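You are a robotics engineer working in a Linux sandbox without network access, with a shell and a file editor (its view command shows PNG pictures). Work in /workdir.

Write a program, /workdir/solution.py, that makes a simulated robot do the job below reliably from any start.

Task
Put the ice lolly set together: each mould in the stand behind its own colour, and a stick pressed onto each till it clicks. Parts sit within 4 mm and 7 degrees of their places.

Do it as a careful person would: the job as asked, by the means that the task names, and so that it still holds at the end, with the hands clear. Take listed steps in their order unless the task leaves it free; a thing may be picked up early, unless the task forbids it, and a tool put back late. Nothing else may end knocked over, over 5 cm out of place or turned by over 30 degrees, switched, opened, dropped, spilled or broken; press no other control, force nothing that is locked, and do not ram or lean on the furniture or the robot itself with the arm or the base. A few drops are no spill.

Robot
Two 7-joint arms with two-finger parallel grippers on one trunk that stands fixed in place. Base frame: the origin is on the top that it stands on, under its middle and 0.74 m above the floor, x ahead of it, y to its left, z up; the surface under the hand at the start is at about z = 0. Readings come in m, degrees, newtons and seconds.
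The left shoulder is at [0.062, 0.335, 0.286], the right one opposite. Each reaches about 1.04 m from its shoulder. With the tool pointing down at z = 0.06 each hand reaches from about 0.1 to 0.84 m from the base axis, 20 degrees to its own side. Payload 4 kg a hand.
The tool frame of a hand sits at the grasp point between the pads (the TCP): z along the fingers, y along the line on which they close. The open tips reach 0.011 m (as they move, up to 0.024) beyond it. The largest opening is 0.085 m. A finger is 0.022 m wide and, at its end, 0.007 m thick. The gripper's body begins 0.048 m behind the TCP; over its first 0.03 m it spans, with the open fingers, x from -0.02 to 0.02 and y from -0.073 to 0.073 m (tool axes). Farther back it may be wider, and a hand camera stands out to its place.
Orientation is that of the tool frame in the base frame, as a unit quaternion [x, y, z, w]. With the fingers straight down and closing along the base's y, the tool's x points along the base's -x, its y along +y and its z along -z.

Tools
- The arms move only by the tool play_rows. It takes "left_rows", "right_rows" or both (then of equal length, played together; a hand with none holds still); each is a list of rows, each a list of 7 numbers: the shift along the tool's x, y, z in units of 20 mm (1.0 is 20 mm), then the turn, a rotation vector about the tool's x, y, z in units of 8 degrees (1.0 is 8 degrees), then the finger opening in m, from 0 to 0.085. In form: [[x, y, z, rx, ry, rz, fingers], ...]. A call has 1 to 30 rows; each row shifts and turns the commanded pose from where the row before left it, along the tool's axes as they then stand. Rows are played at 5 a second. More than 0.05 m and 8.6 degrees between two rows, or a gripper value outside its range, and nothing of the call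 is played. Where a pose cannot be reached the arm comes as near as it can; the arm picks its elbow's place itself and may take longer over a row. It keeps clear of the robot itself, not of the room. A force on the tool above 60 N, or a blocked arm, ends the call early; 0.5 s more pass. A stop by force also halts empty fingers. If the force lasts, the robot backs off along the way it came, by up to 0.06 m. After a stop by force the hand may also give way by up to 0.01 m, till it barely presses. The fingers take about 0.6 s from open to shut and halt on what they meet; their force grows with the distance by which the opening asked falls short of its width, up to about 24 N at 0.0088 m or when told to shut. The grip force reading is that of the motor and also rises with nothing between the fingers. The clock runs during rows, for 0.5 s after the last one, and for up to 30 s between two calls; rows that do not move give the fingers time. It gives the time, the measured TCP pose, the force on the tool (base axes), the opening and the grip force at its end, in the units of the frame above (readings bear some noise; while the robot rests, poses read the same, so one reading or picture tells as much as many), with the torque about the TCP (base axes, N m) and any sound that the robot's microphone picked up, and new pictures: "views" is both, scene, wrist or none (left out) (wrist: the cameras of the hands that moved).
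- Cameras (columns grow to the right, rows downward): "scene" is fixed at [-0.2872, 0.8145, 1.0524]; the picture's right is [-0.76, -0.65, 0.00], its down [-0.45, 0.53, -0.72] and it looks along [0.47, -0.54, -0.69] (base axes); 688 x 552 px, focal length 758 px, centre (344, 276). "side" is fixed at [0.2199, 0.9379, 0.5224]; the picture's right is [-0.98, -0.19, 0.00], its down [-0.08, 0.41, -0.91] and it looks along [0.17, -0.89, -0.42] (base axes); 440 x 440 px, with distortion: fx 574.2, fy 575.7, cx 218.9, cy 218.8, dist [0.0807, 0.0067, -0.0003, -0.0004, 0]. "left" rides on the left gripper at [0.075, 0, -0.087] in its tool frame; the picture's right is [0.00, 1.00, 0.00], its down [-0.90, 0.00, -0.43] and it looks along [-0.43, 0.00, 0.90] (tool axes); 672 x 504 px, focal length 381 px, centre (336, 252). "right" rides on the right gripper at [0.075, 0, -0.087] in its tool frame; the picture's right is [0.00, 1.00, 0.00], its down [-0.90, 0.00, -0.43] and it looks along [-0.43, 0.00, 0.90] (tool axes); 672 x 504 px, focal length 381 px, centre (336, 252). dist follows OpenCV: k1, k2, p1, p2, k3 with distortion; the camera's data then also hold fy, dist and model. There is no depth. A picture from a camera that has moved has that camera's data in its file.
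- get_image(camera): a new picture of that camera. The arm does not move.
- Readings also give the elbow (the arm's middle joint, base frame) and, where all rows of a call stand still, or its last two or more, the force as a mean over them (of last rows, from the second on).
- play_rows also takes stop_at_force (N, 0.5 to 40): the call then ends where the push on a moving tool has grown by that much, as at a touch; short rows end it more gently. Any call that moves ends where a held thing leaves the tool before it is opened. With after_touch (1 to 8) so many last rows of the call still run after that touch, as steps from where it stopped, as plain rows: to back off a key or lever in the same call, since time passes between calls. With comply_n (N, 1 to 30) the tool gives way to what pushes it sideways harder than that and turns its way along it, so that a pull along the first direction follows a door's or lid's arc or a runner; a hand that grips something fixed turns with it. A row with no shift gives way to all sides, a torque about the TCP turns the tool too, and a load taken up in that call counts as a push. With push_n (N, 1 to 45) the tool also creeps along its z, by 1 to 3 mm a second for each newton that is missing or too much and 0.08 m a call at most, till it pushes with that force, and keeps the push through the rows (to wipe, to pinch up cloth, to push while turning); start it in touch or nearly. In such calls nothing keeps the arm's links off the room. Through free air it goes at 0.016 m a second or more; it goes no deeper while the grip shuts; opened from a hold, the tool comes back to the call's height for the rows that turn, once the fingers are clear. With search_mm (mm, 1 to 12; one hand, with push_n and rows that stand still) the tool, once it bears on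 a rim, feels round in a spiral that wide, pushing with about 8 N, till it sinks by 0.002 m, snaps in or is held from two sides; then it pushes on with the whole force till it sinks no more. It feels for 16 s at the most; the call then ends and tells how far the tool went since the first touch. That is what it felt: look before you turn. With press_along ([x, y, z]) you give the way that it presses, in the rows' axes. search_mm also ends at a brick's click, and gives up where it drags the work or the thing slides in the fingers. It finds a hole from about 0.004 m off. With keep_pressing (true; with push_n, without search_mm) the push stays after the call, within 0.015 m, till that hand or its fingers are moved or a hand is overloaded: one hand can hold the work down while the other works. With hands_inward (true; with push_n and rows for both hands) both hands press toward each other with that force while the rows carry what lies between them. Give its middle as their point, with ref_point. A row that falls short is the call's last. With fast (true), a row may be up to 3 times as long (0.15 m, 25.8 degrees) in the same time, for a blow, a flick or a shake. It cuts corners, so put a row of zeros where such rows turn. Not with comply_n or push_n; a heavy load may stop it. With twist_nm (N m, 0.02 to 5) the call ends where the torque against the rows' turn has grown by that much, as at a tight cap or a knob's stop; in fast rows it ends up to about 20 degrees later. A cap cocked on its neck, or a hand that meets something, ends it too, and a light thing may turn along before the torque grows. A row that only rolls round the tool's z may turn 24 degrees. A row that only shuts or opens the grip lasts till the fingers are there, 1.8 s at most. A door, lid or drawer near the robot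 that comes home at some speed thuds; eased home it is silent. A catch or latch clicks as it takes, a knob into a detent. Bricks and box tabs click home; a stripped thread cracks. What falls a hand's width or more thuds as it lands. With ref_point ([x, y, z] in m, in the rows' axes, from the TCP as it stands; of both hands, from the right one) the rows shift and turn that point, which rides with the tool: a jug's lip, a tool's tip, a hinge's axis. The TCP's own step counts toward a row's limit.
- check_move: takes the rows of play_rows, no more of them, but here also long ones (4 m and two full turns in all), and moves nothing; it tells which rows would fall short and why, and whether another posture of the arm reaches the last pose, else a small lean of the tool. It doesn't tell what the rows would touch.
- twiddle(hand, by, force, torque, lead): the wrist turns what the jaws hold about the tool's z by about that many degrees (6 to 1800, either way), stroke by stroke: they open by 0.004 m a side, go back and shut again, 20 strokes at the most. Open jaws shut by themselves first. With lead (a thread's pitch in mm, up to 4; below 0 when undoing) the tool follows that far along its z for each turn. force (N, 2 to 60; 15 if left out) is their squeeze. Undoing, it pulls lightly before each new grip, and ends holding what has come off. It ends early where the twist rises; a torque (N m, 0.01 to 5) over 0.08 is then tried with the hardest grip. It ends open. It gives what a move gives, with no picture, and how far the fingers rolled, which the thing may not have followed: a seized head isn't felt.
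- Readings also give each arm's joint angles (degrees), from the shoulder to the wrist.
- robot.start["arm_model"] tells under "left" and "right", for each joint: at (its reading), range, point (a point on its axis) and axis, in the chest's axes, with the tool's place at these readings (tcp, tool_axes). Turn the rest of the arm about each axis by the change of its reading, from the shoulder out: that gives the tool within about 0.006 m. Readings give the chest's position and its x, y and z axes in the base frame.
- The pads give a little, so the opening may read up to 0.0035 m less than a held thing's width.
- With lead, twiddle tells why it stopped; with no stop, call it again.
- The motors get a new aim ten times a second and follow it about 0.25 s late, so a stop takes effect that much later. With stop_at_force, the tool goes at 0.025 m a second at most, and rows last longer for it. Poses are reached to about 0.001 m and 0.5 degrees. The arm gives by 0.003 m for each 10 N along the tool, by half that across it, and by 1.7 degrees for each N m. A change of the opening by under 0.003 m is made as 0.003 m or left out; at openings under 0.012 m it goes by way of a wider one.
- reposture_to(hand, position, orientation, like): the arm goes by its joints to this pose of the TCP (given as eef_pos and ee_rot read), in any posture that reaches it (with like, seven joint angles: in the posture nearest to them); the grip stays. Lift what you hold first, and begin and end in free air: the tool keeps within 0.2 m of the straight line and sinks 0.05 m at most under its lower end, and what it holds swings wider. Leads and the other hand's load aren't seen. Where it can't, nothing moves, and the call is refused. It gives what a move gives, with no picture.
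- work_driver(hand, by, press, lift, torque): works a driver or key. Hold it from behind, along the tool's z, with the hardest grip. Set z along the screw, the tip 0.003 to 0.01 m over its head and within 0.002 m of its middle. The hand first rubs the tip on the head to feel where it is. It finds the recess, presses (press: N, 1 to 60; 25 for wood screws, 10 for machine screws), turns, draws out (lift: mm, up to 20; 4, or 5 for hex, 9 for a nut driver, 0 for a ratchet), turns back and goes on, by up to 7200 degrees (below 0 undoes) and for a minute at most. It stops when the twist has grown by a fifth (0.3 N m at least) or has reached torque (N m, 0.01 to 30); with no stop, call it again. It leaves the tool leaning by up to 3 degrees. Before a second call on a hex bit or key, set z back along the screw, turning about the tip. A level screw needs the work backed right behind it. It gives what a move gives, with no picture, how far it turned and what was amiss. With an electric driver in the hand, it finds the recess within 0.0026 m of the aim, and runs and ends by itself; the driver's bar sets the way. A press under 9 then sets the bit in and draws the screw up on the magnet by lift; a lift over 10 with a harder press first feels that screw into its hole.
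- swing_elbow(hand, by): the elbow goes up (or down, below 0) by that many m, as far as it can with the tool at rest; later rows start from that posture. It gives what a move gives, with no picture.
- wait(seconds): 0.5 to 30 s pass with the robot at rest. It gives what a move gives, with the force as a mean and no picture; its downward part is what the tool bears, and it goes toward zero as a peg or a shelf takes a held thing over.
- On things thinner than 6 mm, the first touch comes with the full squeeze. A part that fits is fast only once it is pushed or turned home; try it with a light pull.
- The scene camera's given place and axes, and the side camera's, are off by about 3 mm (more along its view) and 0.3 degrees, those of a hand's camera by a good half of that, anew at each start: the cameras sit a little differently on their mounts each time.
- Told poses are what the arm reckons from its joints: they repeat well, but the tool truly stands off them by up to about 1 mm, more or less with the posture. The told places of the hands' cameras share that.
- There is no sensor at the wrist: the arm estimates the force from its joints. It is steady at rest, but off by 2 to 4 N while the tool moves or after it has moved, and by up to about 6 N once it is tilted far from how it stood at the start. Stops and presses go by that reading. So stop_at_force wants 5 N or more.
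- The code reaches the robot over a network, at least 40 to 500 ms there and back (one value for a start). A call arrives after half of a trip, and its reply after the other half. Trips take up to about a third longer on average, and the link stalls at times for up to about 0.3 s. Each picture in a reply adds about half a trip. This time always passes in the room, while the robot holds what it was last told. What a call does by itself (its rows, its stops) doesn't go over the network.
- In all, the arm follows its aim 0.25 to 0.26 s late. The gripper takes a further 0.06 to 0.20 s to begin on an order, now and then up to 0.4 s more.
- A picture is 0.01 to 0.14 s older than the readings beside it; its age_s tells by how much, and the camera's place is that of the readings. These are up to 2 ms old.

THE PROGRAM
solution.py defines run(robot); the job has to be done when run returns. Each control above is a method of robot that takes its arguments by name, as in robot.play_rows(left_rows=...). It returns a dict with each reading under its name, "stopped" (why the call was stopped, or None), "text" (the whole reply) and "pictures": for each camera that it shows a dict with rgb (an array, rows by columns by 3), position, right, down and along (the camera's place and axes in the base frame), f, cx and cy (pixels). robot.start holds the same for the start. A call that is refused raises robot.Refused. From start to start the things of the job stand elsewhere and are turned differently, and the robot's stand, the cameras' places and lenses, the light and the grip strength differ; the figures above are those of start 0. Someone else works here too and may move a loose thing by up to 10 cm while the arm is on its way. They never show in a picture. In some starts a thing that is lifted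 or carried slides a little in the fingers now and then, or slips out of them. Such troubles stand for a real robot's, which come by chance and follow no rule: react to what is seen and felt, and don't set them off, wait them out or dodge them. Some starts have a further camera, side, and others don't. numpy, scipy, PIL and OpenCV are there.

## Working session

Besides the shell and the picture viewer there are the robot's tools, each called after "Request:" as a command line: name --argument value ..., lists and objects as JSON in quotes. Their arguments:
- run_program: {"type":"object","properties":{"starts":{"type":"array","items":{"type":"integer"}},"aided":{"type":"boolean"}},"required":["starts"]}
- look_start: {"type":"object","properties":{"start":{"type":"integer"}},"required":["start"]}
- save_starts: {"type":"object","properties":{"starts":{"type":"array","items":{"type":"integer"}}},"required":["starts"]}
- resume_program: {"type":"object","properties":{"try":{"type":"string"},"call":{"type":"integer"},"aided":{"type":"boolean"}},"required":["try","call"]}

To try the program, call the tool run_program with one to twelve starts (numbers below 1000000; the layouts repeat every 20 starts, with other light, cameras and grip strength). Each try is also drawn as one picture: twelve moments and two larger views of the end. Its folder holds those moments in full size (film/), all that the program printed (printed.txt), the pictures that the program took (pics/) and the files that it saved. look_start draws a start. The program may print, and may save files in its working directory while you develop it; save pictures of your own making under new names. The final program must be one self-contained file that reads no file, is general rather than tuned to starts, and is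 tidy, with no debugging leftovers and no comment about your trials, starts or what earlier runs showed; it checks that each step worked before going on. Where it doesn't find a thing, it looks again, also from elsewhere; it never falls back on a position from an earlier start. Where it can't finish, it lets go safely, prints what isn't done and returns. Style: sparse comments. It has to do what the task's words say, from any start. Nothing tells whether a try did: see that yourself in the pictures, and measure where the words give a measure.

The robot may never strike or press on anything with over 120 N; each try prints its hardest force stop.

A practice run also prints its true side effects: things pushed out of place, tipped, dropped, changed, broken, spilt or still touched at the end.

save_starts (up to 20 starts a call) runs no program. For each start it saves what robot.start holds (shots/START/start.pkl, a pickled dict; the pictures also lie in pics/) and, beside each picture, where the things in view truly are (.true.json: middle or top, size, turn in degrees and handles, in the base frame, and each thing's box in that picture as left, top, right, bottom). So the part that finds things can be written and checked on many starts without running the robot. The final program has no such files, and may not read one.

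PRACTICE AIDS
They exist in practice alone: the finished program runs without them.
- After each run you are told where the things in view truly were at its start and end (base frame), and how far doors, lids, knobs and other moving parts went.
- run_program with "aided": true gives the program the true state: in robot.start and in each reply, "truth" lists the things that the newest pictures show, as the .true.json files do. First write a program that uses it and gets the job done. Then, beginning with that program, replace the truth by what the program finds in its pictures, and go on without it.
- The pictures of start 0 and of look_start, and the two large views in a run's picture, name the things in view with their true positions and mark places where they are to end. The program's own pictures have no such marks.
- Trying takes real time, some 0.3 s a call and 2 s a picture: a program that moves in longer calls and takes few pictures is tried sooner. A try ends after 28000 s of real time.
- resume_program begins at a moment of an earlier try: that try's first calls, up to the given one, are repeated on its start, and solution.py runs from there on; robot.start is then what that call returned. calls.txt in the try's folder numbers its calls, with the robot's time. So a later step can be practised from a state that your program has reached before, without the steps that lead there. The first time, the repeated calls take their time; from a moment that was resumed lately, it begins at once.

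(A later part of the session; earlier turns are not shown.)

```bash
cd /workdir && cat src/d_job.py | head -420
```

```text
# ---------------------------------------------------------------- the job

TRUSTED, CERTAIN = 0.24, 0.3
MOULD_SEAT, STICK_SEAT, TUBE_SEAT = PLATE + RIM, 0.035, 0.055
BLADE_IN, SET_HEIGHT = 0.052, 0.145
OVERVIEW = ((0.38, 0.29, 180), (0.38, -0.25, 180), (0.36, 0.07, 180), (0.36, -0.04, 180))
WIDE_VIEW = ((0.3, 0.45, 270), (0.3, -0.4, 90), (0.44, 0.2, 60), (0.44, -0.2, 300),
             (0.27, 0.12, 200), (0.27, -0.12, 160), (0.42, 0.5, 180), (0.42, -0.48, 180))
MEETINGS = grid((-30, 0, 30), (-20, 0, 20), (-15, 0, 15), (-0.08, 0.02, 0.12), (0.2, 0.26))
STROKES = np.r_[grid([0], [0], range(0, 360, 15)), grid([20], range(0, 360, 90), range(0, 360, 30))]


class Job:
    def __init__(self, robot):
        self.robot, reading = robot, dict(robot.start)
        self.hands = [Hand(robot, side, reading) for side in ('left', 'right')]
        self.posts = [Thing(POST, Pose((x, y, 0)), 'white')
                      for x, y, _ in (reading['chest position'], *(hand.shoulder for hand in self.hands))]
        self.table = self.board = self.leaflet = self.stand = self.rest = self.order = None
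        self.parts, self.pressed, self.failures = [], Counter(), Counter()

    def other(self, hand):
        return self.hands[hand is self.hands[0]]

    def things(self, *but):
        known = (self.table, self.board, self.leaflet, self.stand, self.rest, *self.posts, *self.parts)
        return [thing for thing in known if thing and thing not in but]

    def socket(self, colour):
        return self.sockets()[self.order.index(colour)]

    def sockets(self):
        return [self.stand.pose @ Pose((x, 0, MOULD_SEAT)) for x in SOCKETS] if self.stand else []

    def tubes(self):
        return [self.rest.pose @ Pose((0, y, TUBE_SEAT), turn('z', 90)) for y in TUBES] if self.rest else []

    def seated(self, colour):
        return next((part for part in self.parts if self.order and part.colour == colour
                     and alike(part.pose, self.socket(colour), 0.004, 7)), None)

    def capped(self, colour):
        """The stick that sits on this mould, if it has clicked or has twice been pressed home."""
        mould = self.pressed[colour] >= 2 and self.seated(colour)
        return next((part for part in self.parts if mould and part.shape is STICK
                     and alike(part.pose, mould.pose.raised(STICK_SEAT), 0.007, 7)), None)

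    def undone(self):
        return ([f'the {colour} mould is not in the stand' for colour in COLOURS if not self.seated(colour)]
                + [f'no stick is pressed onto the {colour} mould' for colour in COLOURS if not self.capped(colour)])

    # ---- getting about

    def is_clear(self, hand, tools, margin):
        other = self.other(hand)
        things = self.things(*self.posts) + other.body(other.tool)
        return all(gap(body, things) > margin and gap(body, self.posts) > 0.001 for body in map(hand.body, tools))

    def route(self, hand, goal):
        """Up, across above whatever is in the way, and down."""
        start = hand.tool
        low, high = sorted((start.pos[2], goal.pos[2]))
        for z in np.r_[high:0.45:0.015, high - 0.04:low:-0.04]:
            first, last = (end.raised(max(z - end.pos[2], 0)) for end in (start, goal))
            for rounds in (0, 1, -1):
                across, down = glide(first, last, 0.035, rounds), glide(last, goal, 0.025)
                if (len(across) <= 45 and hand.can_follow(across + down) and self.is_clear(hand, down, 0.003)
                        and self.is_clear(hand, [first, *glide(first, last, 0.02, rounds)], 0.012)):
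                    return [*glide(start, first, 0.025), first, *across, last, *down]
        raise Trouble(f'the {hand.side} hand has no clear way')

    def travel(self, hand, goal):
        other = self.other(hand)
        if hand.wound and not hand.load:
            self.park(hand)
        if norm((other.home.pos - goal.pos)[:2]) < 0.3:
            self.park(other, other.aside)
        elif abs(other.tool.pos[1] - goal.pos[1]) < 0.28:
            self.park(other)
        try:
            path = self.route(hand, goal)
        except Trouble:
            hand.go(self.route(hand, hand.midway))
            path = self.route(hand, goal)
        hand.go(path)

    def park(self, hand, place=None):
        place = place or hand.home
        if not same_pose(hand.tool, place, 0.01, 5):
            try:
                hand.go(self.route(hand, place))
            except Trouble:
                hand.follow(glide(hand.tool, hand.tool.raised(0.38 - hand.tool.pos[2]), 0.025))
        if hand.tool.pos[2] > 0.3 and (hand.wound or not same_pose(hand.tool, place, 0.01, 5)):
            hand.unwind(place)

    # ---- looking

    def look(self, hand):
        other = self.other(hand)
        riders = gripper(hand.tool, hand.width)[:1] + hand.carried(hand.tool) + other.body(other.tool)
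        picture = hand.picture()
        hand.view = View(picture, hand.tool @ hand.mount, riders)
        return hand.view

    def look_from(self, tools):
        views = []
        for tool in tools:
            hand = min(self.hands, key=lambda h: h.strain(tool) + norm(tool.pos - h.shoulder) * 5 + 3 * bool(h.load))
            if hand.strain(tool) < np.inf:
                hand.opening = hand.opening if hand.load else OPEN
                with suppress(Trouble):
                    self.travel(hand, tool)
                    views.append(self.look(hand))
        return views

    def look_around(self, spot):
        dx, dy, _ = min((spot - hand.shoulder for hand in self.hands), key=norm)
        tools = []
        for yaw in np.degrees(np.arctan2(dy, dx)) + np.array([60, 180, 300]):
            tool = pointing_down((*spot[:2], 0.21), yaw) @ Pose((0.045, 0, 0))
            tools.append(next((t for t in map(tool.raised, (0, 0.04, 0.08, 0.12))
                               if gap(gripper(t, OPEN), self.things()) > 0.02
                               and min(h.strain(t) for h in self.hands) < np.inf), None))
        return self.look_from(filter(None, tools))

    def confirm(self, thing, views, spread):
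        """The thing as the pictures show it near its supposed place, or None."""
        score, seen = best_fit(thing.shape, thing.colour, [thing.pose], views, self.things(thing), spread)
        return seen if score > TRUSTED else None

    def refresh(self, thing, view, spread):
        seen = self.confirm(thing, [view], spread)
        if not seen:
            raise Trouble('a thing is not where it was')
        thing.pose = seen.pose

    def check_stand(self, view):
        """Moved by one socket, the stand would still fit the picture; a wider search and its moulds tell."""
        rival = self.find_furniture(self.stand, STAND, 'white', [view])
        gone = sum(view.lacks(mould, self.things(mould)) for mould in map(self.seated, COLOURS) if mould)
        if gone > 1 or (rival and not alike(rival.pose, self.stand.pose, 0.005, 4)):
            raise Trouble('the stand is not where it was')

    def measure_load(self, hand, view):
        """Finds where the part now sits between the fingers; it is taken as turned only if that is plain to see."""
        tool, held, views = hand.tool, hand.carried(hand.tool)[0], [view.without_loads()]
        starts = [held.pose.shifted(dx * tool.rot[:, 0]) for dx in (0, -0.012, 0.012)]
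        spreads = [freedom((0.008, 0.001, 0.008), degrees, tool.rot) for degrees in (0, (4, 15, 4))]
        slid, turned = (best_fit(held.shape, held.colour, starts, views, [], spread) for spread in spreads)
        score, seen = turned if turned[0] > slid[0] + 0.14 else slid
        if score < TRUSTED:
            raise Trouble('the held part is not seen in the fingers')
        hand.load = seen.at(tool.inv() @ seen.pose)

    def find_furniture(self, known, shape, colour, views):
        others = [thing for thing in self.things(known) if thing not in self.parts]
        _, found = find_upright(shape, colour, self.board.pose.raised(BOARD_TOP).pos, (0.14, 0.39), views, others)
        poses = [thing.pose for thing in (known, found) if thing]
        score, seen = best_fit(shape, colour, poses, views, self.things(known), level(0.003, 2))
        return seen if score > TRUSTED else None

    def find_stand(self, views):
        """Keeps the colours as they were read, as long as the stand stays put."""
        known, self.stand = self.stand, self.find_furniture(self.stand, STAND, 'white', views)
        for flip in FLIPS if known and self.stand else ():
            if same_pose(self.stand.pose @ flip, known.pose, 0.02, 15):
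                self.stand.pose = self.stand.pose @ flip
                return
        self.order = None

    def find_seated(self, views, before):
        """Adds the sticks in the rest, and the moulds and sticks in the stand."""
        for pose in self.tubes() + [socket.raised(STICK_SEAT) for socket in self.sockets()]:
            score, stick = best_fit(STICK, 'white', [pose], views, self.things(), freedom(0.0025, (0, 0, 3)))
            if score > CERTAIN:
                self.parts.append(stick)
        covered = [stick.pose.raised(-STICK_SEAT) for stick in self.parts]
        for socket in self.sockets():
            shares = {c: fill(Thing(MOULD, socket, c), views, self.things()) for c in COLOURS}
            mould = Thing(MOULD, socket, max(shares, key=shares.get))
            hints = covered + [part.pose for part in before if part.colour == mould.colour]
            expected = any(alike(pose, socket, 0.007, 10) for pose in hints)
            if shares[mould.colour] > (0.08 if expected else 0.25) and mould.colour in self.missing():
                mould = mould if expected else self.confirm(mould, views, level(0.002, 2))
                self.parts += [mould] if mould else []

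    def missing(self):
        wanted = Counter([*COLOURS, *['white'] * 4])
        wanted.subtract(part.colour for part in self.parts + [hand.load for hand in self.hands if hand.load])
        return list(wanted.elements())

    def recognise(self, views):
        """Works out where everything is; returns the places that are worth a closer look."""
        self.board = self.board or views and find_board(views)
        if not (self.board and views):
            return []
        self.table = Thing(TABLE, self.board.pose, 'ground')
        self.leaflet = self.leaflet or find_leaflet(views, self.board)
        self.find_stand(views)
        self.rest = self.find_furniture(self.rest, REST, 'light', views)
        middle, before, self.parts, spots = self.board.pose.pos, self.parts, [], []
        self.find_seated(views, before)
        for colour in self.missing():
            if colour in COLOURS:
                score, part = find_upright(MOULD, colour, middle + (BOARD_TOP + RIM) * UP, AREA, views, self.things())
                self.parts += [part] if score > CERTAIN else []
        for colour in self.missing():
            guesses = [old.pose for old in before if old.colour == colour
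                       and all(norm(old.pose.pos - new.pose.pos) > 0.015 for new in self.parts)]
            nooks = [socket.raised(RIM) for socket in self.sockets() if colour == 'white']
            shape = MOULD if colour in COLOURS else STICK
            score, part = find_fallen(shape, colour, guesses, middle, nooks, views, self.things())
            spots += [part.pose.pos] if part else []
            if score > TRUSTED:
                self.parts.append(part)
            elif colour == 'white':
                break
        tabs = self.stand and read_tabs(self.stand, views, self.things(self.stand))
        self.stand, self.order = tabs or (self.stand, self.order)
        return spots + ([self.stand.pose.pos] if self.stand and not self.order else [])

    def survey(self):
        views = self.look_from(pointing_down((x, y, 0.34), yaw) for x, y, yaw in OVERVIEW)
        visited, wide = [], [pointing_down((x, y, 0.36), yaw) for x, y, yaw in WIDE_VIEW]
        for _ in range(5):
            spots = [spot for spot in self.recognise(views) if all(norm(spot - old) > 0.05 for old in visited)]
            if spots:
                visited.append(spots[0])
                views += self.look_around(spots[0])
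            elif wide and (not self.order or (self.missing() and not any(hand.load for hand in self.hands))):
                views, wide = views + self.look_from(wide), []
            else:
                break
        if not self.order:
            raise Trouble('the stand and its colours were not found')
        for hand in self.hands:
            hand.balance(self.stand, self.things(self.stand))

    # ---- planning

    def base_for(self, part):
        """The thing that this part goes into."""
        if part.shape is MOULD:
            return self.stand

        def rank(mould):
            mouth = self.socket(mould.colour).raised(RIM + 0.004).pos
            blocked = any(p.distance(mouth[None])[0] < 0.008 for p in self.parts if p not in (part, mould))
            return blocked, norm((mouth - part.pose.pos)[:2]) > 0.02

        free = [mould for mould in map(self.seated, self.order) if mould and not self.capped(mould.colour)]
        return min(free, key=rank, default=None)

    def seat(self, part, base):
        return self.socket(part.colour) if base is self.stand else base.pose.raised(STICK_SEAT)

    def placing(self, hand, part, grasp, width):
        """The easier of the two tool poses that seat a part held like this, with its cost."""
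        base, best = self.base_for(part), (np.inf, None)
        others = self.things(part, base)
        for flip in FLIPS if base else ():
            tool = self.seat(part, base) @ flip @ grasp
            cost = max(hand.strain(tool), hand.strain(tool.raised(0.1)))
            if cost < best[0] and lean(tool) < 42 and gap(gripper(tool, width + 0.016), others) > 0.002:
                best = cost, tool
        return best

    def seat_is_free(self, part):
        base = self.base_for(part)
        loose = [p for p in self.parts if p not in (part, base)]
        return base and all(gap([part.at(self.seat(part, base).raised(z))], loose) > 0.001 for z in (0.01, 0.05))

    def room(self, part, grasp, opening):
        """Clearance of the fingers on their way to this grasp and as they shut."""
        tool, others = part.pose @ grasp.pose, self.things(part)
        if gap(gripper(tool, grasp.width + 0.008), [part]) < 0.0015:
            return 0.0
        return min(gap(gripper(tool, grasp.width), others),
                   *(gap(gripper(backed(tool, by), opening), others) for by in (0, 0.025, 0.055)))

    def plan_pick(self, part):
        options = [(grasp.cost + self.failures[hand, grasp] + 1.2 * (lean(tool) / 40) ** 1.5 + hand.strain(tool)
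                    + 2 * norm(tool.pos - hand.shoulder), hand, grasp)
                   for grasp in GRASPS[part.shape] if lean(tool := part.pose @ grasp.pose) < 48 for hand in self.hands]
        best = np.inf, None
        for cost, hand, grasp in sorted(options, key=lambda option: option[0]):
            if cost >= best[0]:
                break
            if hand.strain(backed(part.pose @ grasp.pose, 0.055)) == np.inf:
                continue
            for spare, extra in ((0.022, 0), (0.011, 0.4)):
                room = self.room(part, grasp, grasp.width + spare)
                total = cost + extra + 0.6 * ramp(-room, -0.006, -0.002) if room > 0.002 else np.inf
                if total < best[0] and grasp.from_top:
                    total += min(self.placing(hand, part, grasp.pose, grasp.width)[0], 5)
                elif total < best[0]:
                    total += min([4, *takeovers(part.at(grasp.pose.inv()), grasp.width).values()])
                if total < best[0]:
                    best = total, (hand, grasp, grasp.width + spare)
        return best[1]

    def plan_meeting(self, giver, taker):
        """Where both hands meet so that the taker gets the part from its top."""
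        load, options = giver.load, []
        for grasp, cost in takeovers(load, giver.width).items():
            if self.placing(taker, load, grasp.pose, grasp.width)[1] is None:
                continue
            relative = load.pose @ grasp.pose
            middle, across = unit(UP + relative.rot[:, 2]), unit(UP - relative.rot[:, 2])
            level_out = np.array([np.cross(across, middle), across, middle])
            for heading, pitch, bias, y, z in MEETINGS:
                facing = turn('ZYX', (heading, pitch, bias)) @ turn('z', 90 + 90 * giver.outward) @ DOWN
                tool = Pose((0.35, y, z), facing @ level_out)
                strain = giver.strain(tool) + max(taker.strain(backed(tool @ relative, by)) for by in (0, 0.06))
                options.append((cost + strain + 5 * z + (abs(heading) + abs(pitch) + abs(bias)) / 150, tool, grasp))
        for cost, tool, grasp in sorted(options, key=lambda option: option[0])[:300]:
            movers = giver.body(tool) + gripper(tool @ load.pose @ grasp.pose, 0.06)
            if cost < np.inf and gap(movers, self.things()) > 0.02:
                return tool, grasp
        return None

    def plan_stroke(self, part, contact, way):
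        """A hand, and the two poses between which its shut fingertips pass through the contact."""
        others, options = self.things(part), []
        if min(thing.distance(contact - 0.022 * way + 0.01 * UP) for thing in others) < 0.009:
            return None
        for tilt, heading, yaw in STROKES:
            rot = turn('ZYZ', (heading, tilt, yaw - heading)) @ DOWN
            start, end = (backed(Pose(contact + by * way, rot), tip_reach(0)) for by in (-0.022, 0.035))
            options += [(hand.strain(backed(start, 0.05)) + hand.strain(backed(end, 0.05)) + tilt / 20
                         + 2 * norm(contact - hand.shoulder), hand, start, end) for hand in self.hands]
        for cost, hand, start, end in sorted(options, key=lambda option: option[0]):
            if (cost < np.inf and all(gap(gripper(backed(start, by), 0), [part, *others]) > 0.0025 for by in (0, 0.03))
                    and all(gap(gripper(tool, 0), others) > 0.0025 for tool in glide(start, end, 0.02))):
                return hand, start, end
        return None

    def plan_shove(self, part):
        """A stroke that shoves a part toward open space."""
        others = self.things(part, self.table, self.board)
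        middle = np.r_[part.pose.pos[:2], max(part.pose.pos[2] - 0.008, BOARD_TOP + PLATE + 0.005)]

        def gain(way):
            gaps = [gap([part.at(part.pose.shifted(by * way + 0.003 * UP))], others) for by in (0.01, 0.02, 0.045)]
            return gaps[-1] + 3 * min(gaps) - 0.1 * abs((middle + 0.045 * way - self.board.pose.pos)[0])

        for way in sorted((turn('z', yaw)[:, 0] for yaw in range(0, 360, 15)), key=gain, reverse=True)[:16]:
            for offset in (0, 0.012, -0.012, 0.024, -0.024):
                line = middle + offset * np.cross(UP, way) + np.arange(-0.06, 0.04, 0.002)[:, None] * way
                inside = line[part.distance(line + 0.004 * UP) < 0.001]
                if stroke := len(inside) > 1 and self.plan_stroke(part, inside[0], way):
                    return stroke
        return None

    # ---- handling

    def close_on(self, hand, part, grasp):
        tool = part.pose @ grasp.pose
        hand.shift(backed(tool, 0.045))
        if hand.feel(tool, 8) and norm(hand.tool.pos - tool.pos) > 0.004:
            hand.shift(backed(tool, 0.055))
            raise Trouble('the fingers met something on their way')
        opening = hand.opening
        hand.set_fingers(0)
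        if not max(grasp.width - 0.005, 0.0007) < hand.width < grasp.width + 0.004:
            hand.set_fingers(max(opening, hand.width + 0.008))
            hand.shift(backed(tool, 0.055))
            raise Trouble('the fingers missed the part')
        hand.load, hand.load_width = part.at(grasp.pose.inv()), hand.width

    def pick(self, part, hand, grasp, opening):
        self.failures[hand, grasp] += 0.5
        hand.opening = opening
        self.travel(hand, backed(part.pose @ grasp.pose, 0.055))
        view = self.look(hand)
        self.refresh(part, view, level(0.006, 10))
        if any(view.lacks(p, self.things(p)) for p in self.parts if p.shape is MOULD and not self.seated(p.colour)):
            raise Trouble('a mould is not where it was')
        if self.room(part, grasp, opening) < 0.0005:
            raise Trouble('no room for the fingers')
        self.close_on(hand, part, grasp)
        self.parts.remove(part)
        self.failures[hand, grasp] -= 0.5 if grasp.from_top else 0.2

    def shove(self, hand, start, end):
        self.failures['shove'] += 1
        hand.opening = 0.0
        self.travel(hand, backed(start, 0.05))
        if not hand.feel(start):
            hand.feel(end, 10)
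        hand.shift(backed(hand.tool.shifted(0.1 * (start.pos - end.pos)), 0.06))
        raise Trouble('a part had to be pushed clear')

    def hand_over(self, giver, tool, grasp):
        taker = self.other(giver)
        self.travel(giver, tool)
        self.measure_load(giver, self.look(giver))
        taker.opening = grasp.width + 0.022
        part = giver.carried(giver.tool)[0]
        ready = backed(part.pose @ grasp.pose, 0.055)
        taker.go(self.route(taker, backed(ready, 0.04)) + glide(backed(ready, 0.04), ready, 0.02))
        try:
            self.refresh(part, self.look(taker).without_loads(), freedom(0.006, 4))
            self.close_on(taker, part, grasp)
        except Trouble:
            taker.shift(backed(ready, 0.04))
            raise
        giver.release()
        giver.shift(backed(giver.tool, 0.08))
        self.park(giver)

    def aim(self, hand, base):
        """The nearer of the two tool poses that seat the held part."""
        return min((self.seat(hand.load, base) @ flip @ hand.load.pose.inv() for flip in FLIPS),
                   key=lambda pose: norm(rotvec(pose.rot.T @ hand.tool.rot)))

    def has_entered(self, hand, base):
```

```bash
cd /workdir && sed -n 418,562p src/d_job.py
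```

```text
                   key=lambda pose: norm(rotvec(pose.rot.T @ hand.tool.rot)))

    def has_entered(self, hand, base):
        """Whether the held stick is so far into the mould that lifting it might lift the mould."""
        held, seat = hand.tool @ hand.load.pose, self.seat(hand.load, base)
        above = held.pos[2] - seat.pos[2]
        return hand.load.shape is STICK and above < BLADE_IN and alike(held, seat.raised(above), 0.007, 10)

    def line_up(self, hand, base, height):
        """Looks at the held part and its place, and brings the part to this height above it."""
        for _ in range(4):
            view = self.look(hand)
            self.measure_load(hand, view)
            self.refresh(base, view, level(0.005, 4))
            if base is self.stand:
                self.check_stand(view)
            tool = self.aim(hand, base)
            settled = same_pose(hand.tool, tool.raised(height), 0.006, 4)
            hand.shift(tool.raised(max(height, hand.above(tool))))
            if hand.above(tool) > height + 0.003:
                hand.feel(tool.raised(height))
            if settled:
                return tool
        raise Trouble('the part cannot be lined up with its place')

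    def seat_mould(self, hand, tool):
        hand.feel(tool.raised(-0.008), 6)
        if hand.above(tool) > 0.003:
            hand.press(10, search_mm=4)
        return hand.above(tool) < 0.003

    def seat_stick(self, hand, tool, colour):
        hand.heard = ''
        hand.feel(tool.raised(-0.005), 6)
        if 0.012 < hand.above(tool) < BLADE_IN:
            hand.feel(tool.raised(-0.005), 18)
        if 'snap' in hand.heard:
            hand.press(15)
        elif hand.above(tool) < BLADE_IN:
            hand.press(30, search_mm=3)
        home = hand.above(tool) < 0.003
        if 'snap' not in hand.heard and home:
            hand.press(45)
        self.pressed[colour] += 2 if 'snap' in hand.heard else int(home)
        return home or 'snap' in hand.heard

    def insert(self, hand, base, tool):
        """Leaves the held part in its place; tells whether it went all the way."""
        if self.has_entered(hand, base):
            return self.seat_stick(hand, self.aim(hand, base), base.colour)
        is_mould = hand.load.shape is MOULD
        height = 0.053 if is_mould else 0.07
        tops = [p.top for p in self.parts if p.shape is MOULD or norm(p.pose.pos[:2] - tool.pos[:2]) < 0.15]
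        clear = (SET_HEIGHT if self.missing() else max(tops, default=0)) + 0.015
        self.travel(hand, tool.raised(max(height, clear - hand.carried(tool)[0].foot)))
        for _ in range(3):
            tool = self.line_up(hand, base, height)
            home = self.seat_mould(hand, tool) if is_mould else self.seat_stick(hand, tool, base.colour)
            if home or self.has_entered(hand, base):
                return home
            hand.shift(tool.raised(height))
        raise Trouble('the part does not go into its place')

    def place(self, hand, base, tool):
        home = self.insert(hand, base, tool)
        part = hand.load.at(self.seat(hand.load, base))
        hand.release()
        self.parts.append(part)
        hand.shift(hand.tool.raised(0.06))
        if not (home and self.confirm(part, [self.look(hand)], freedom(0.002, 2))):
            raise Trouble('the part is not seen in its place')

    def set_down(self, hand):
        """Puts the held part on a free spot of the board."""
        held = hand.carried(hand.tool)[0]
        low = hand.tool.raised(BOARD_TOP - held.foot)
        spots = self.board.pose(grid(np.linspace(-0.09, 0.09, 7), np.linspace(-0.34, 0.34, 23), [0]))
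        tools = [low.shifted((spot - held.pose.pos) * [1, 1, 0]) for spot in spots]
        others = self.things(self.board, self.table)
        tool = max((t for t in tools if hand.strain(t) + hand.strain(t.raised(SET_HEIGHT)) < np.inf), default=low,
                   key=lambda t: gap(hand.body(t.raised(0.01)), others, 0.05) - 0.03 * norm(t.pos - low.pos))
        self.travel(hand, tool.raised(SET_HEIGHT))
        hand.feel(tool.raised(-0.01), 6)
        self.parts += hand.carried(hand.tool)
        hand.release()
        hand.shift(backed(hand.tool, 0.06))

    def deliver(self, hand):
        part = hand.carried(hand.tool)[0]
        if self.seat_is_free(part):
            if tool := self.placing(hand, part, hand.load.pose.inv(), hand.width)[1]:
                return self.place(hand, self.base_for(part), tool)
            if meeting := self.plan_meeting(hand, self.other(hand)):
                return self.hand_over(hand, *meeting)
        self.set_down(hand)
        raise Trouble('the part had to be put down')

    def step(self):
        """Does the next thing; tells whether there was one."""
        for hand in self.hands:
            if hand.load:
                self.deliver(hand)
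                return True
        loose = [p for p in self.parts if p not in [*map(self.seated, COLOURS), *map(self.capped, COLOURS)]]
        loose.sort(key=lambda p: (p.pose.tilt < 5, norm(p.pose.pos - self.stand.pose.pos)))
        moulds = [p for p in loose if p.shape is MOULD]
        for group in (moulds, loose):
            ready = [p for p in group if self.seat_is_free(p)]
            in_the_way = [p for p in loose if gap([p], [self.stand], 0.1) < 0.06] if group else []
            for part in ready or in_the_way:
                if plan := self.plan_pick(part):
                    self.pick(part, *plan)
                    return True
            for part in ready or in_the_way:
                if plan := self.failures['shove'] < 6 and self.plan_shove(part):
                    self.shove(*plan)
        return False

    def do(self):
        for _ in range(20):
            try:
                self.survey()
                if not self.step():
                    return
                while self.step():
                    pass
            except (Trouble, self.robot.Refused) as trouble:
                print(f'Looking again: {trouble}.')

    def finish(self):
        for hand in self.hands:
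            with suppress(Trouble, self.robot.Refused):
                if hand.load:
                    self.set_down(hand)
            with suppress(Trouble, self.robot.Refused):
                self.park(hand)
        print('Not done: ' + '; '.join(self.undone()) + '.' if self.undone() else 'The set is put together.')


def run(robot):
    job = Job(robot)
    try:
        job.do()
    finally:
        job.finish()
```

```bash
cd /workdir && cat src/b_vision.py
```

```text
# ---------------------------------------------------------------- seeing

HUES = {'red': (-4, 14, 8, 0.42), 'yellow': (54, 12, 6, 0.62),
        'green': (122, 28, 12, 0.33), 'purple': (268, 28, 12, 0.3)}
AREA = (0.26, 0.55)


def colour_maps(rgb):
    """For each colour, how well each pixel matches it, from 0 to 1."""
    hue, sat, val = cv2.split(cv2.cvtColor(cv2.GaussianBlur(rgb, (0, 0), 0.6) / 255, cv2.COLOR_RGB2HSV))

    def band(centre, half, soft, least):
        return ramp(-np.abs(wrap(hue - centre)), -half - soft, -half) * ramp(sat, least - 0.08, least + 0.08)

    lit, bright = ramp(val, 0.03, 0.09), ramp(val, 0.1, 0.2)
    hollow = np.maximum(1 - bright, band(35, 15, 8, 0.82))
    glaring = {'yellow': band(65, 8, 3, 0.32) * ramp(val, 0.8, 0.9)}
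    maps = {'white': ramp(-sat, -0.3, -0.18) * ramp(val, 0.16, 0.3), 'black': ramp(-sat * val, -0.2, -0.1),
            'teal': band(184, 16, 10, 0.24) * bright, 'pale wood': band(40, 18, 8, 0.13)}
    for colour, (*hues, least) in HUES.items():
        maps[colour] = np.maximum(band(*hues, least) * lit, glaring.get(colour, 0))
        maps['pale ' + colour] = band(*hues, 0.2) * lit
        beside = cv2.dilate(cv2.blur(maps[colour], (3, 3)), np.ones((31, 31), np.uint8))
        maps['whole ' + colour] = np.maximum(maps[colour], 0.7 * hollow * beside)
    wood = band(40, 18, 8, 0.22) * (1 - hollow) * (1 - maps['yellow'])
    maps['light'], maps['ground'] = np.minimum(wood + maps['white'], 1), np.maximum(wood, maps['teal'])
    return maps


class View:
    """One picture with its camera, and the things that ride in front of it."""

    def __init__(self, picture, camera, riders):
        self.rgb = picture['rgb'].astype(np.float32)
        self.camera, self.riders = camera, riders
        self.f, self.middle = picture['f'], np.array([picture['cx'], picture['cy']]) - 0.5
        self.size = np.array(self.rgb.shape[1::-1])
        smooth = cv2.GaussianBlur(self.rgb, (0, 0), 0.7)
        self.slopes = [cv2.Scharr(smooth, cv2.CV_32F, dx, 1 - dx, scale=1 / 32) for dx in (1, 0)]
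        self.maps = colour_maps(self.rgb)

    def without_loads(self):
        view = copy.copy(self)
        view.riders = [thing for thing in self.riders if thing.colour == 'black']
        return view

    def project(self, points):
        p = self.camera.local(points)
        return self.middle + self.f * p[..., :2] / np.maximum(p[..., 2:], 1e-3)

    def covers(self, pixels, border=2):
        return ((pixels > border) & (pixels < self.size - 1 - border)).all(-1)

    def pick(self, image, pixels):
        u, v = np.moveaxis(np.clip(np.rint(pixels), 0, self.size - 1).astype(int), -1, 0)
        return image[v, u]

    def sees(self, points, others, margin=0.0005):
        clear = self.covers(self.project(points))
        for thing in [*self.riders, *others]:
            if thing.shape not in (TABLE, BOARD):
                clear[clear] = ~thing.hides(self.camera.pos, points[clear], margin)
        return clear

    def mask(self, things, grow=0):
        mask = np.zeros(self.rgb.shape[:2], np.uint8)
        for thing in things:
            for solid in thing.shape.solids:
                wire = thing.pose(solid.wire)
                wire = wire[self.camera.local(wire)[:, 2] > 0.01]
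                if len(wire):
                    cv2.fillConvexPoly(mask, cv2.convexHull(np.rint(self.project(wire)).astype(np.int32)), 1)
        return cv2.dilate(mask, np.ones((2 * grow + 1,) * 2, np.uint8)) > 0

    def sample(self, image, thing, others):
        core = thing.pose(thing.shape.core)
        return self.pick(image, self.project(core[self.sees(core, others)]))

    def lacks(self, thing, others):
        seen = self.sample(self.whole(thing.colour), thing, others)
        return len(seen) > 100 and seen.mean() < 0.15

    def tint(self, white, others):
        """The colour cast, as a white thing shows it."""
        seen = self.sample(self.rgb, white, others) + 1
        seen = seen[self.sample(self.maps['white'], white, others) > 0.3]
        if len(seen) < 100:
            return np.ones(3)
        bright = seen[seen.sum(1) >= np.median(seen.sum(1))]
        return np.median(bright / bright.mean(1, keepdims=True), axis=0)

    def whole(self, colour):
        return self.maps.get('whole ' + colour, self.maps[colour])

    def clues(self, colour, others):
        """For each pixel, how much it speaks for or against a further thing of this colour."""
        match, ground = self.whole(colour), self.maps['ground']
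        if colour == 'white':
            match = match * (1 - self.maps['pale wood'] * self.mask([t for t in others if t.shape is REST], 3))
        surface, kin = (BOARD, 'white') if colour == 'light' else (TABLE, colour)
        explained = self.mask([t for t in others if t.colour in (kin, 'print')], 3)
        explained |= ~self.mask([t for t in others if t.shape is surface])
        covered = self.mask([t for t in others if t.colour not in ('ground', 'teal', 'print')], 1)
        against = (1 - match) * np.where(covered, 0.3 * ground, 0.4 + 1.2 * ground)
        clues = cv2.GaussianBlur(np.float32(match * np.where(explained, 0.15, 1) - against), (0, 0), 1.5)
        clues[self.mask(self.riders, 2)] = clues[[0, -1]] = clues[:, [0, -1]] = 0
        return clues

    def edges(self, thing, others, spread):
        """For each visible edge point: how it moves with the pose, and the picture's edges near it."""
        shape, pose = thing.shape, thing.pose
        sight = pose.local(self.camera.pos) - shape.points
        first, second = (sight * shape.first).sum(1) > 0, (sight * shape.second).sum(1) > 0
        i = np.flatnonzero((first != second) | (first & second & shape.sharp))
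        i = i[self.sees(pose(shape.points[i]), others)]
        i = i[~thing.hides(self.camera.pos, pose(shape.points[i]), -0.0003)]
        if not len(i):
            return None
        points, contour = pose(shape.points[i]), (first != second)[i]
        pixels = self.project(points)
        tangent = self.project(pose(shape.points[i] + shape.spans[i])) - pixels
        weight = np.minimum(norm(tangent), 8) * np.where(contour, 1, 0.7)
        tangent = unit(tangent)
        normal = tangent[:, ::-1] * [1, -1]
        outward = self.project(pose(shape.points[i] + 0.001 * (shape.first[i] + shape.second[i]))) - pixels
        normal *= np.where((normal * outward).sum(1) < 0, -1, 1)[:, None]
        p = self.camera.local(points)
        move = self.f / p[:, 2:] * np.c_[normal, -(normal * p[:, :2]).sum(1) / p[:, 2]] @ self.camera.rot.T
        gain = np.c_[move, np.cross(points - pose.pos, move)] @ spread

        reach = int(np.clip(np.percentile(norm(gain), 90) + 4, 4, 60))
        steps = np.arange(-reach, reach + 1)
        line = pixels[:, None] + steps[:, None] * normal[:, None]
        slope = np.zeros((2, *line.shape[:2], 3), np.float32)
        for side in (-1.2, 0, 1.2):
            at = (line + side * tangent[:, None]).astype(np.float32)
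            slope += [cv2.remap(s, at, None, cv2.INTER_LINEAR) / 3 for s in self.slopes]
        across, along = (norm(slope[0] * d[:, None, :1] + slope[1] * d[:, None, 1:]) for d in (normal, tangent))
        before, here, after = across[:, :-2], across[:, 1:-1], across[:, 2:]
        place = steps[1:-1] + 0.5 * (after - before) / np.maximum(2 * here - before - after, 1e-6)
        clean = np.maximum(here - 1.5 * along[:, 1:-1] - 1, 0)
        strength = clean / (clean + 7) * ((here >= before) & (here > after))
        inner, outer = (self.pick(self.maps[thing.colour], line[:, 1:-1] + d * normal[:, None]) for d in (-2.5, 2.5))
        if thing.colour in COLOURS:
            inner = np.maximum(inner, 0.6 * self.pick(self.maps['white'], line[:, 1:-1] - 1.5 * normal[:, None]))
        as_contour, as_crease = 0.25 + inner * (0.75 - 0.2 * outer), 0.6 + 0.4 * np.maximum(inner, outer)
        strength *= np.where(contour[:, None], as_contour, as_crease)
        best = np.argsort(-strength * np.exp(-0.5 * (steps[1:-1] / reach) ** 2), axis=1)[:, :6]
        return gain, weight, np.take_along_axis(place, best, 1), np.take_along_axis(strength, best, 1)


def freedom(shift, degrees, axes=np.eye(3)):
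    """Directions in which a pose is unsure, each scaled by how far."""
    scale = np.r_[np.broadcast_to(shift, 3), np.radians(np.broadcast_to(degrees, 3))]
    return (np.kron(np.eye(2), axes) * scale)[:, scale > 0]


def level(shift, degrees):
    return freedom((shift, shift, 0), (0, 0, degrees))


def align(gain, weight, place, strength, starts):
    """The change of pose that puts most model edges on picture edges, annealed from many starts."""
    size = gain.shape[1]
    guesses = np.random.default_rng(0).uniform(-1, 1, (starts, size))
    guesses[0] = 0
    outer = (gain[:, :, None] * gain[:, None]).reshape(len(gain), -1)
    widest = max(1.0, np.percentile(norm(gain), 75) / starts ** (1 / size) / 1.2)
    for width in np.r_[np.geomspace(widest, 0.8, 7), 0.8, 0.8]:
        pull = strength * np.exp(-0.5 * ((place - (guesses @ gain.T)[..., None]) / width) ** 2)
        target, pull = place[np.arange(len(gain)), pull.argmax(2)], pull.max(2) * weight
        keep = np.argsort(2 * (guesses ** 2).sum(1) - pull.sum(1))[:max(1, int(len(guesses) * 0.55))]
        lhs = (pull[keep] @ outer).reshape(-1, size, size) + 4 * width ** 2 * np.eye(size)
        guesses = np.linalg.solve(lhs, ((pull * target)[keep] @ gain)[..., None])[..., 0]
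    return guesses[0]


def gather(thing, views, others, spread):
    found = [edges for view in views if (edges := view.edges(thing, others, spread))]
    return [np.concatenate(column) for column in zip(*found)]


def fit(thing, views, others, spread, starts=100):
    for scale, count in ((1, starts), (0.3, starts // 5 + 1), (0.15, 1)):
        edges = gather(thing, views, others, spread * scale)
        if not edges:
            break
        change = spread * scale @ align(*edges, count)
        thing = thing.at(Pose(thing.pose.pos + change[:3], spin(change[3:]) @ thing.pose.rot))
    return thing


def support(thing, views, others):
    """Share of the thing's visible edges that the pictures bear out; little counts as none."""
    edges = gather(thing, views, others, level(1e-4, 0))
    if not edges:
        return 0.0
    _, weight, place, strength = edges
    return weight @ (strength * np.exp(-0.5 * (place / 1.1) ** 2)).max(1) / (weight.sum() + 30)


def fill(thing, views, others):
    """Share of the thing's visible surface that has its colour."""
    seen = np.concatenate([view.sample(view.whole(thing.colour), thing, others) for view in views])
    return seen.sum() / (len(seen) + 5)


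def trust(thing, views, others):
    return support(thing, views, others) * ramp(fill(thing, views, others), 0.15, 0.5)


def scan(shape, clues, rots, centre, reach, step, count=1):
    """For each rotation, the poses near the centre that cover the most clues; best first."""
    core = np.random.default_rng(0).permutation(shape.core)[:150]
    cells = np.rint(np.einsum('rij,pj->rpi', rots, core) / step).astype(int)
    steps = np.ceil(np.broadcast_to(reach, 3) / step).astype(int)
    low, high = cells.min((0, 1)) - steps, cells.max((0, 1)) + steps + 1
    points = centre + step * grid(*map(np.arange, low, high))
    field = np.where(points[:, 2] < -step, -5, sum(view.pick(image, view.project(points)) for view, image in clues))
    strides = np.cumprod([1, *(high - low)[:0:-1]])[::-1]
    moves = grid(*(np.arange(-n, n + 1) for n in steps))
    found = []
    for rot, cell in zip(rots, cells):
        scores = field[((cell - low) @ strides)[:, None] + moves @ strides].mean(0)
        for left in range(count)[::-1]:
            best = moves[scores.argmax()]
            found.append((scores.max(), Pose(centre + step * best, rot)))
            if left:
                scores[step * norm(moves - best) < 0.055] = 0
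    return [pose for score, pose in sorted(found, key=lambda entry: -entry[0]) if score > 0]


def distinct(poses, count):
    kept = []
    for pose in poses:
        if len(kept) < count and not any(alike(pose, other, 0.015, 25) for other in kept):
            kept.append(pose)
    return kept


def best_fit(shape, colour, poses, views, others, spread):
    fits = [fit(Thing(shape, pose, colour), views, others, spread) for pose in poses]
    return max([(trust(thing, views, others), thing) for thing in fits], key=lambda entry: entry[0], default=(0, None))


def find_upright(shape, colour, centre, reach, views, others):
    clues = [(view, view.clues(colour, others)) for view in views]
    rots = [turn('z', yaw) for yaw in range(0, 180, 6 if shape.radius > 0.1 else 15)]
    poses = scan(shape, clues, rots, centre, np.r_[reach, 0], 0.005)
    return best_fit(shape, colour, distinct(poses, 4), views, others, level(shape.radius / 6, 12))


ANY_WAY_UP = [turn('ZYZ', (heading, tilt, roll)) for tilt in range(0, 181, 18) for roll in range(0, 180, 30)
              for heading in np.linspace(0, 360, max(1, round(20 * np.sin(np.radians(tilt)))), endpoint=False)]
LOOK_ALIKES = [Pose(rot=turn('XZ', (flip, roll))) for flip in (0, 180) for roll in (0, 90)]


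def find_fallen(shape, colour, guesses, middle, nooks, views, others):
    """Tries the guessed poses, then the likeliest spots, then the nooks where a part blends in."""
    best = best_fit(shape, colour, guesses, views, others, freedom(0.003, 7))
    clues = [(view, view.clues(colour, others)) for view in views]
    likely = scan(BALL, clues, [np.eye(3)], middle + 0.07 * UP, (*AREA, 0.06), 0.008, count=3)
    for spot in ([best[1].pose] if best[0] > 0.2 else []) + likely + nooks:
        poses = distinct(scan(shape, clues, ANY_WAY_UP, spot.pos, 0.028, 0.004), 14)
        for _ in range(2):
            found = best_fit(shape, colour, poses, views, others, freedom(0.006, 14))
            best = max(best, found, key=lambda entry: entry[0])
            poses = [found[1].pose @ other for other in LOOK_ALIKES] if found[1] else []
        if best[0] > 0.4:
            break
    return best


def patch(views, colour, z, beyond=-np.inf):
    """Points of the largest patch of a colour on a level plane."""
    xs, ys = np.arange(0, 0.7, 0.004), np.arange(-0.7, 0.8, 0.004)
    points = grid(xs, ys, [z])
    match = np.max([view.pick(view.maps[colour], pixels) * view.covers(pixels)
                    for view in views for pixels in [view.project(points)]], axis=0)
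    mask = np.uint8((match > 0.5) & (points[:, 0] > beyond)).reshape(len(xs), -1)
    labels = cv2.connectedComponents(cv2.morphologyEx(mask, cv2.MORPH_OPEN, np.ones((2, 2), np.uint8)))[1].ravel()
    return points[labels == np.bincount(labels, labels > 0).argmax(), :2] if labels.any() else points[:0, :2]


def find_board(views):
    points = patch(views, 'teal', BOARD_TOP)
    if len(points) < 8000:
        return None
    middle, _, angle = cv2.minAreaRect(np.float32(points))
    board = Thing(BOARD, Pose((*middle, 0), turn('z', wrap(angle, 90))), 'teal')
    return fit(board, views, [], level(0.015, 2))


def find_leaflet(views, board):
    """The wedge that the leaflet fills; unseen, it is taken to stand all along the board's far edge."""
    edge = board.pose.pos[0] + 0.15
    points = patch(views, 'white', 0, edge - 0.01)
    foot = points[points[:, 0] < points[:, 0].min(initial=1) + 0.025]
    if len(foot) < 60:
        foot = np.array([(edge, -0.6), (edge, 0.7)])
    x, (low, high) = foot[:, 0].min(), np.percentile(foot[:, 1], (0, 100))
    wedge = [(dx, y, z) for y in (min(low, high - 0.42), max(high, low + 0.42))
             for dx, z in ((0, 0), (0.14, 0.27), (0.21, 0))]
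    return Thing(Shape([Solid(wedge)], step=0.03), Pose((x, 0, 0)), 'print')


def read_tabs(stand, views, others):
    """The stand turned so that its tabs are in front, and their colours in order; None if in doubt."""
    readings, tab = [], grid(np.linspace(-0.008, 0.008, 7), TAB_Y + np.linspace(-0.004, 0.004, 5), [PLATE + 0.001])
    for flip in FLIPS:
        pose, votes = stand.pose @ flip, np.zeros((4, 4))
        for k, x in enumerate(SOCKETS):
            points = pose(tab + [x, 0, 0])
            for view in views:
                pixels = view.project(points[view.sees(points, [stand, *others], 0.0003)])
                votes[k] += [view.pick(view.maps['pale ' + colour], pixels).sum() / len(points) for colour in COLOURS]
        readings += [(np.sqrt(votes[range(4), order]).sum(), flip, order) for order in itertools.permutations(range(4))]
    (best, flip, order), (second, _, _) = sorted(readings, key=lambda entry: -entry[0])[:2]
    if best < 2.5 or best - second < 0.8:
        return None
    return stand.at(stand.pose @ flip), [COLOURS[i] for i in order]
```

```bash
cd /workdir && cat dev/harness.py mk.sh tr.sh dev/verdict.py; ls runs | tail -30
```

```text
# ================= dev harness =================
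import pickle, time, traceback, zlib
DROPS = __DROPS__
_out = None
def T(*a):
    print(*a, file=_out, flush=True)
def fmt(p): return f"({p.pos[0]:.4f},{p.pos[1]:.4f},{p.pos[2]:.4f}) yaw {p.yaw:.0f} tilt {p.tilt:.0f}"
class Proxy:
    def __init__(s, robot):
        s.r, s.start, s.Refused, s.log = robot, robot.start, robot.Refused, []
        s.last = robot.start; s.truth = None; s.drops = 0; s.job = None; s.cpu = 0
        s.rng = np.random.default_rng(zlib.crc32(b''.join(p['rgb'].tobytes() for p in robot.start['pictures'].values())))
    def __getattr__(s, name):
        def call(**kw):
            try: reply = s.inject(kw) if name == 'play_rows' else getattr(s.r, name)(**kw)
            except s.Refused as e:
                s.log.append((name, kw, str(e))); T('   refused', name, str(e)[:150]); raise
            keep = dict(reply)
            if keep.get('pictures'):
                keep['pictures'] = {k: {**p, 'rgb': cv2.imencode('.png', p['rgb'])[1]} for k, p in keep['pictures'].items()}
            s.log.append((name, kw, keep))
            if 'clock' in reply: s.last = reply
            if name == 'get_image': s.truth = reply.get('truth')
            extra = {k: v for k, v in reply.items() if k == 'heard' or 'short' in k}
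            if (reply.get('stopped') and 'changed by as' not in reply['stopped']) or (extra and 'snap' not in str(extra)): T(f"   [{len(s.log)}]", name, str(reply.get('stopped'))[:70], str(extra)[:200])
            return reply
        return call
    def inject(s, kw):
        side = 'left' if 'left_rows' in kw else 'right'; rows = kw[side + '_rows']
        hand = s.job.hands[side == 'right']
        far = norm(np.array(rows)[:, :3]).sum() * 0.02
        if s.drops < DROPS and hand.load and len(kw) == 2 and far > 0.2 and s.rng.random() < 0.3:
            j = int(s.rng.integers(4, len(rows) - 1)); s.drops += 1
            rows = [list(r) for r in rows[:j + 2]]
            for r in rows[-3:]: r[6] = min(0.085, hand.width + 0.014)
            s.r.play_rows(**{side + '_rows': rows}, views='none')
            reply = s.r.play_rows(**{side + '_rows': [[0] * 7]}, views='none')
            T('   INJECTED DROP'); reply['stopped'] = 'the held thing left the tool'
            return reply
        return s.r.play_rows(**kw)
def versus(robot, thing):
    key = {MOULD: thing.colour + ' lolly', STICK: 'lolly stick', STAND: 'stand', REST: 'rest'}[thing.shape]
    c = thing.pose.pos + UP * {STAND: 0.023, REST: 0.031}.get(thing.shape, 0)
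    ts = [t for n, k, r in robot.log[-12:] if isinstance(r, dict) for t in r.get('truth') or [] if key in t['name']][::-1]
    if not ts: return ''
    t = min(ts, key=lambda t: round(norm(c - t['centre']), 3))
    return f"err {((c - t['centre']) * 1e3).round(1)} tilt {t['tilt']}" + (f" dyaw {wrap(thing.pose.yaw - t['yaw'], 180):.1f}" if t['tilt'] < 10 else '')
def traced(cls, name, robot, before=None, after=None):
    f = getattr(cls, name)
    def g(self, *a, **k):
        t0 = time.process_time()
        if before: T(f"{robot.last['clock']:.0f}s [{len(robot.log)}] {name}", before(self, *a))
        try: r = f(self, *a, **k)
        except Exception as e:
            if not getattr(e, 'told', 0): T(f'  !! [{len(robot.log)}]', name, repr(e)); e.told = 1
            raise
        if after: T(f'  [{len(robot.log)}] {name} {time.process_time() - t0:.1f}s', after(self, r, *a))
        return r
    setattr(cls, name, g)
def instrument(robot):
    global best_fit
    plain, scores = best_fit, []
    def best_fit(*a):
        r = plain(*a); scores.append(round(float(r[0]), 2)); return r
    def pop():
        r = list(scores); scores.clear(); return r
    joints = lambda h: np.round(h.reading[h.side + '_joint angles']).astype(int)
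    traced(Job, 'recognise', robot, after=lambda j, r, v: f"views {len(v)} spots {len(r)} order {j.order and ''.join(c[0] for c in j.order)} {pop()}" + ''.join(
        f"\n      {t.colour} {fmt(t.pose)} {versus(robot, t)}" for t in [j.stand, j.rest, *j.parts] if t and t.pose.tilt > 4) + f" parts {len(j.parts)}")
    traced(Job, 'pick', robot, before=lambda j, p, h, g, o: f"{p.colour} {h.side} w {g.width:.3f} cost {g.cost:.1f} top {g.from_top} lean {lean(p.pose @ g.pose):.0f} open {o:.3f}",
           after=lambda j, r, p, h, g, o: f"w {h.width} {joints(h)}")
    traced(Job, 'refresh', robot, after=lambda j, r, t, *a: f"{t.colour} {pop()} {versus(robot, t)}")
    traced(Job, 'measure_load', robot, after=lambda j, r, h, v: f"{(h.load.pose.pos * 1e3).round(1)} {pop()} {versus(robot, h.carried(h.tool)[0])}")
    traced(Job, 'confirm', robot)
    traced(Job, 'place', robot, before=lambda j, h, *a: f"{h.load.colour} {h.side}", after=lambda j, r, h, *a: f"{pop()} {versus(robot, j.parts[-1])} {joints(h)}")
    traced(Job, 'seat_mould', robot, after=lambda j, r, h, t: f"{r} dz {(h.tool.pos - t.pos) * 1e3}")
    traced(Job, 'seat_stick', robot, after=lambda j, r, h, t, c: f"{r} dz {(h.tool.pos - t.pos) * 1e3} {h.heard}")
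    traced(Job, 'plan_meeting', robot, after=lambda j, r, *a: r and f"{fmt(r[0])}")
    traced(Job, 'plan_pick', robot, after=lambda j, r, p: f"{p.colour} {bool(r)}")
    traced(Job, 'hand_over', robot, before=lambda j, h, *a: h.side, after=lambda j, r, h, *a: f"{joints(h)} {joints(j.other(h))}")
    traced(Job, 'plan_shove', robot, after=lambda j, r, p: f"{p.colour} " + (f"{r[0].side} {fmt(r[1])} {(r[2].pos - r[1].pos) * 1e3}" if r else 'None'))
    traced(Job, 'shove', robot)
    traced(Job, 'set_down', robot, before=lambda j, h: h.side)
    for n in ('route', 'survey', 'close_on', 'line_up'): traced(Job, n, robot)
    traced(Hand, 'go', robot)
def run(robot):
    global _out
    _out = open('trace.txt', 'w'); np.set_printoptions(precision=1, suppress=True)
    robot = Proxy(robot); instrument(robot)
    if 'arm_model' not in robot.start:
        robot.start = {'arm_model': {'left': {'point': [[0.06, 0.33, -0.1283]]}, 'right': {'point': [[0.06, -0.33, -0.1283]]}}, **robot.start}
    try:
        job = robot.job = Job(robot)
        job.do(); job.finish(); T('END', job.undone(), robot.last['clock'], 'cpu', round(time.process_time()))
    except Exception:
        T(traceback.format_exc()); print('CRASH', traceback.format_exc()[-300:])
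    finally:
        pickle.dump((dict(robot.start), robot.log), open('log.pkl', 'wb'))
#!/bin/bash
# mk.sh            -> clean solution ; mk.sh N -> with harness, N injected drops
cd /workdir; cat src/*.py > solution.py
if [ -n "$1" ]; then sed "s/__DROPS__/$1/" dev/harness.py >> solution.py; fi
python -c "import solution"
#!/bin/bash
# brief trace: troubles and recoveries
for d in "$@"; do echo "== $d"; awk '/INJECTED|!!|left the tool|recognise|^      |hand_over|shove|set_down|plan_meeting|top False|False|END|refused|short|Error|Trace|File|stopped/ {print}' $d/trace.txt | cut -c1-${W:-170}; done
# one line per harness run: judged from the last truths in the log
import sys,pickle,re,numpy as np
for d in sys.argv[1:]:
    t=open(d+'/trace.txt').read()
    print(d[5:], 'inj',t.count('INJECTED'),'real',len(re.findall(r'stopped in row.*left the tool',t)),'handovers',len(re.findall(r'hand_over \d',t)), re.findall(r'END.*',t), [x[:70] for x in re.findall(r'!! (.*)',t) if 'slipped' not in x], re.findall(r'\[\d+\] seat_\w+ \S+ False',t))
012_start105
013_start102
014_start109
014_start110
014_start111
014_start112
014_start113
014_start114
014_start115
014_start116
015_start113
016_start115
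017_start100
017_start101
017_start104
017_start117
017_start118
017_start119
017_start135
018_start140
018_start141
018_start142
018_start143
018_start144
018_start145
018_start146
018_start147
018_start148
018_start149
019_start147
```

```bash
cd /workdir && ./mk.sh 4 && grep -n "" runs/018_start142/calls.txt | sed -n 148,158p | cut -c1-160; grep -n "" runs/018_start141/calls.txt | sed -n 138,146p | cut -c1-160
```

```text
148:148 361.7 s get_image
149:149 362.8 s play_rows
150:150 365.8 s play_rows
151:151 366.9 s play_rows
152:152 371.1 s play_rows
153:153 372.3 s play_rows
154:154 377.7 s play_rows
155:155 380.3 s play_rows
156:156 380.4 s get_image
157:157 383.9 s play_rows
158:158 384.0 s get_image
138:138 332.0 s play_rows
139:139 335.1 s play_rows
140:140 336.5 s play_rows
141:141 340.7 s play_rows
142:142 342.0 s play_rows
143:143 345.8 s play_rows
144:144 346.1 s get_image
145:145 350.4 s play_rows
146:146 350.7 s get_image
```

Request:
resume_program --try "runs/018_start141" --call 142 --aided true

```text
start 141: the program ran to its end; ended at 762 s after 135 calls; force stops 0; side effects: none; picture: runs/020_start141/film.png
truly, at the start (base frame, m): lolly stand middle [0.317, 0.025, 0.031], turned -82.0 degrees; red lolly mould middle [0.386, 0.301, 0.052], turned 161.0 degrees; yellow lolly mould middle [0.26, 0.205, 0.052], turned -90.0 degrees; green lolly mould middle [0.255, 0.305, 0.052], turned -90.0 degrees; purple lolly mould middle [0.375, 0.215, 0.052], turned -90.0 degrees; lolly stick middle [0.244, -0.255, 0.063], turned 0.0 degrees; lolly stick middle [0.291, -0.255, 0.063], turned 0.0 degrees; lolly stick middle [0.338, -0.255, 0.063], turned 0.0 degrees; lolly stick middle [0.384, -0.255, 0.063], turned 0.0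 degrees; lolly set leaflet middle [0.593, 0.208, 0.133], turned -90.0 degrees; stick rest middle [0.314, -0.255, 0.039], turned -90.0 degrees; teal prep board middle [0.315, 0.005, 0.004], turned -90.0 degrees
truly, at the end (base frame, m): lolly stand middle [0.319, 0.023, 0.031], turned -82.0 degrees; red lolly mould middle [0.309, 0.103, 0.057], turned 98.0 degrees; yellow lolly mould middle [0.316, 0.05, 0.057], turned -82.0 degrees; green lolly mould middle [0.323, -0.003, 0.057], turned -82.0 degrees; purple lolly mould middle [0.33, -0.057, 0.057], turned -82.0 degrees; lolly stick middle [0.33, -0.057, 0.092], turned -82.0 degrees; lolly stick middle [0.316, 0.05, 0.092], turned -82.0 degrees; lolly stick middle [0.309, 0.103, 0.092], turned -83.0 degrees; lolly stick middle [0.323, -0.003, 0.092], turned -82.0 degrees; stick rest middle [0.314, -0.255, 0.039], turned -90.0 degrees; lolly set leaflet middle [0.593, 0.208, 0.133], turned -90.0 degrees
The set is put together.
```

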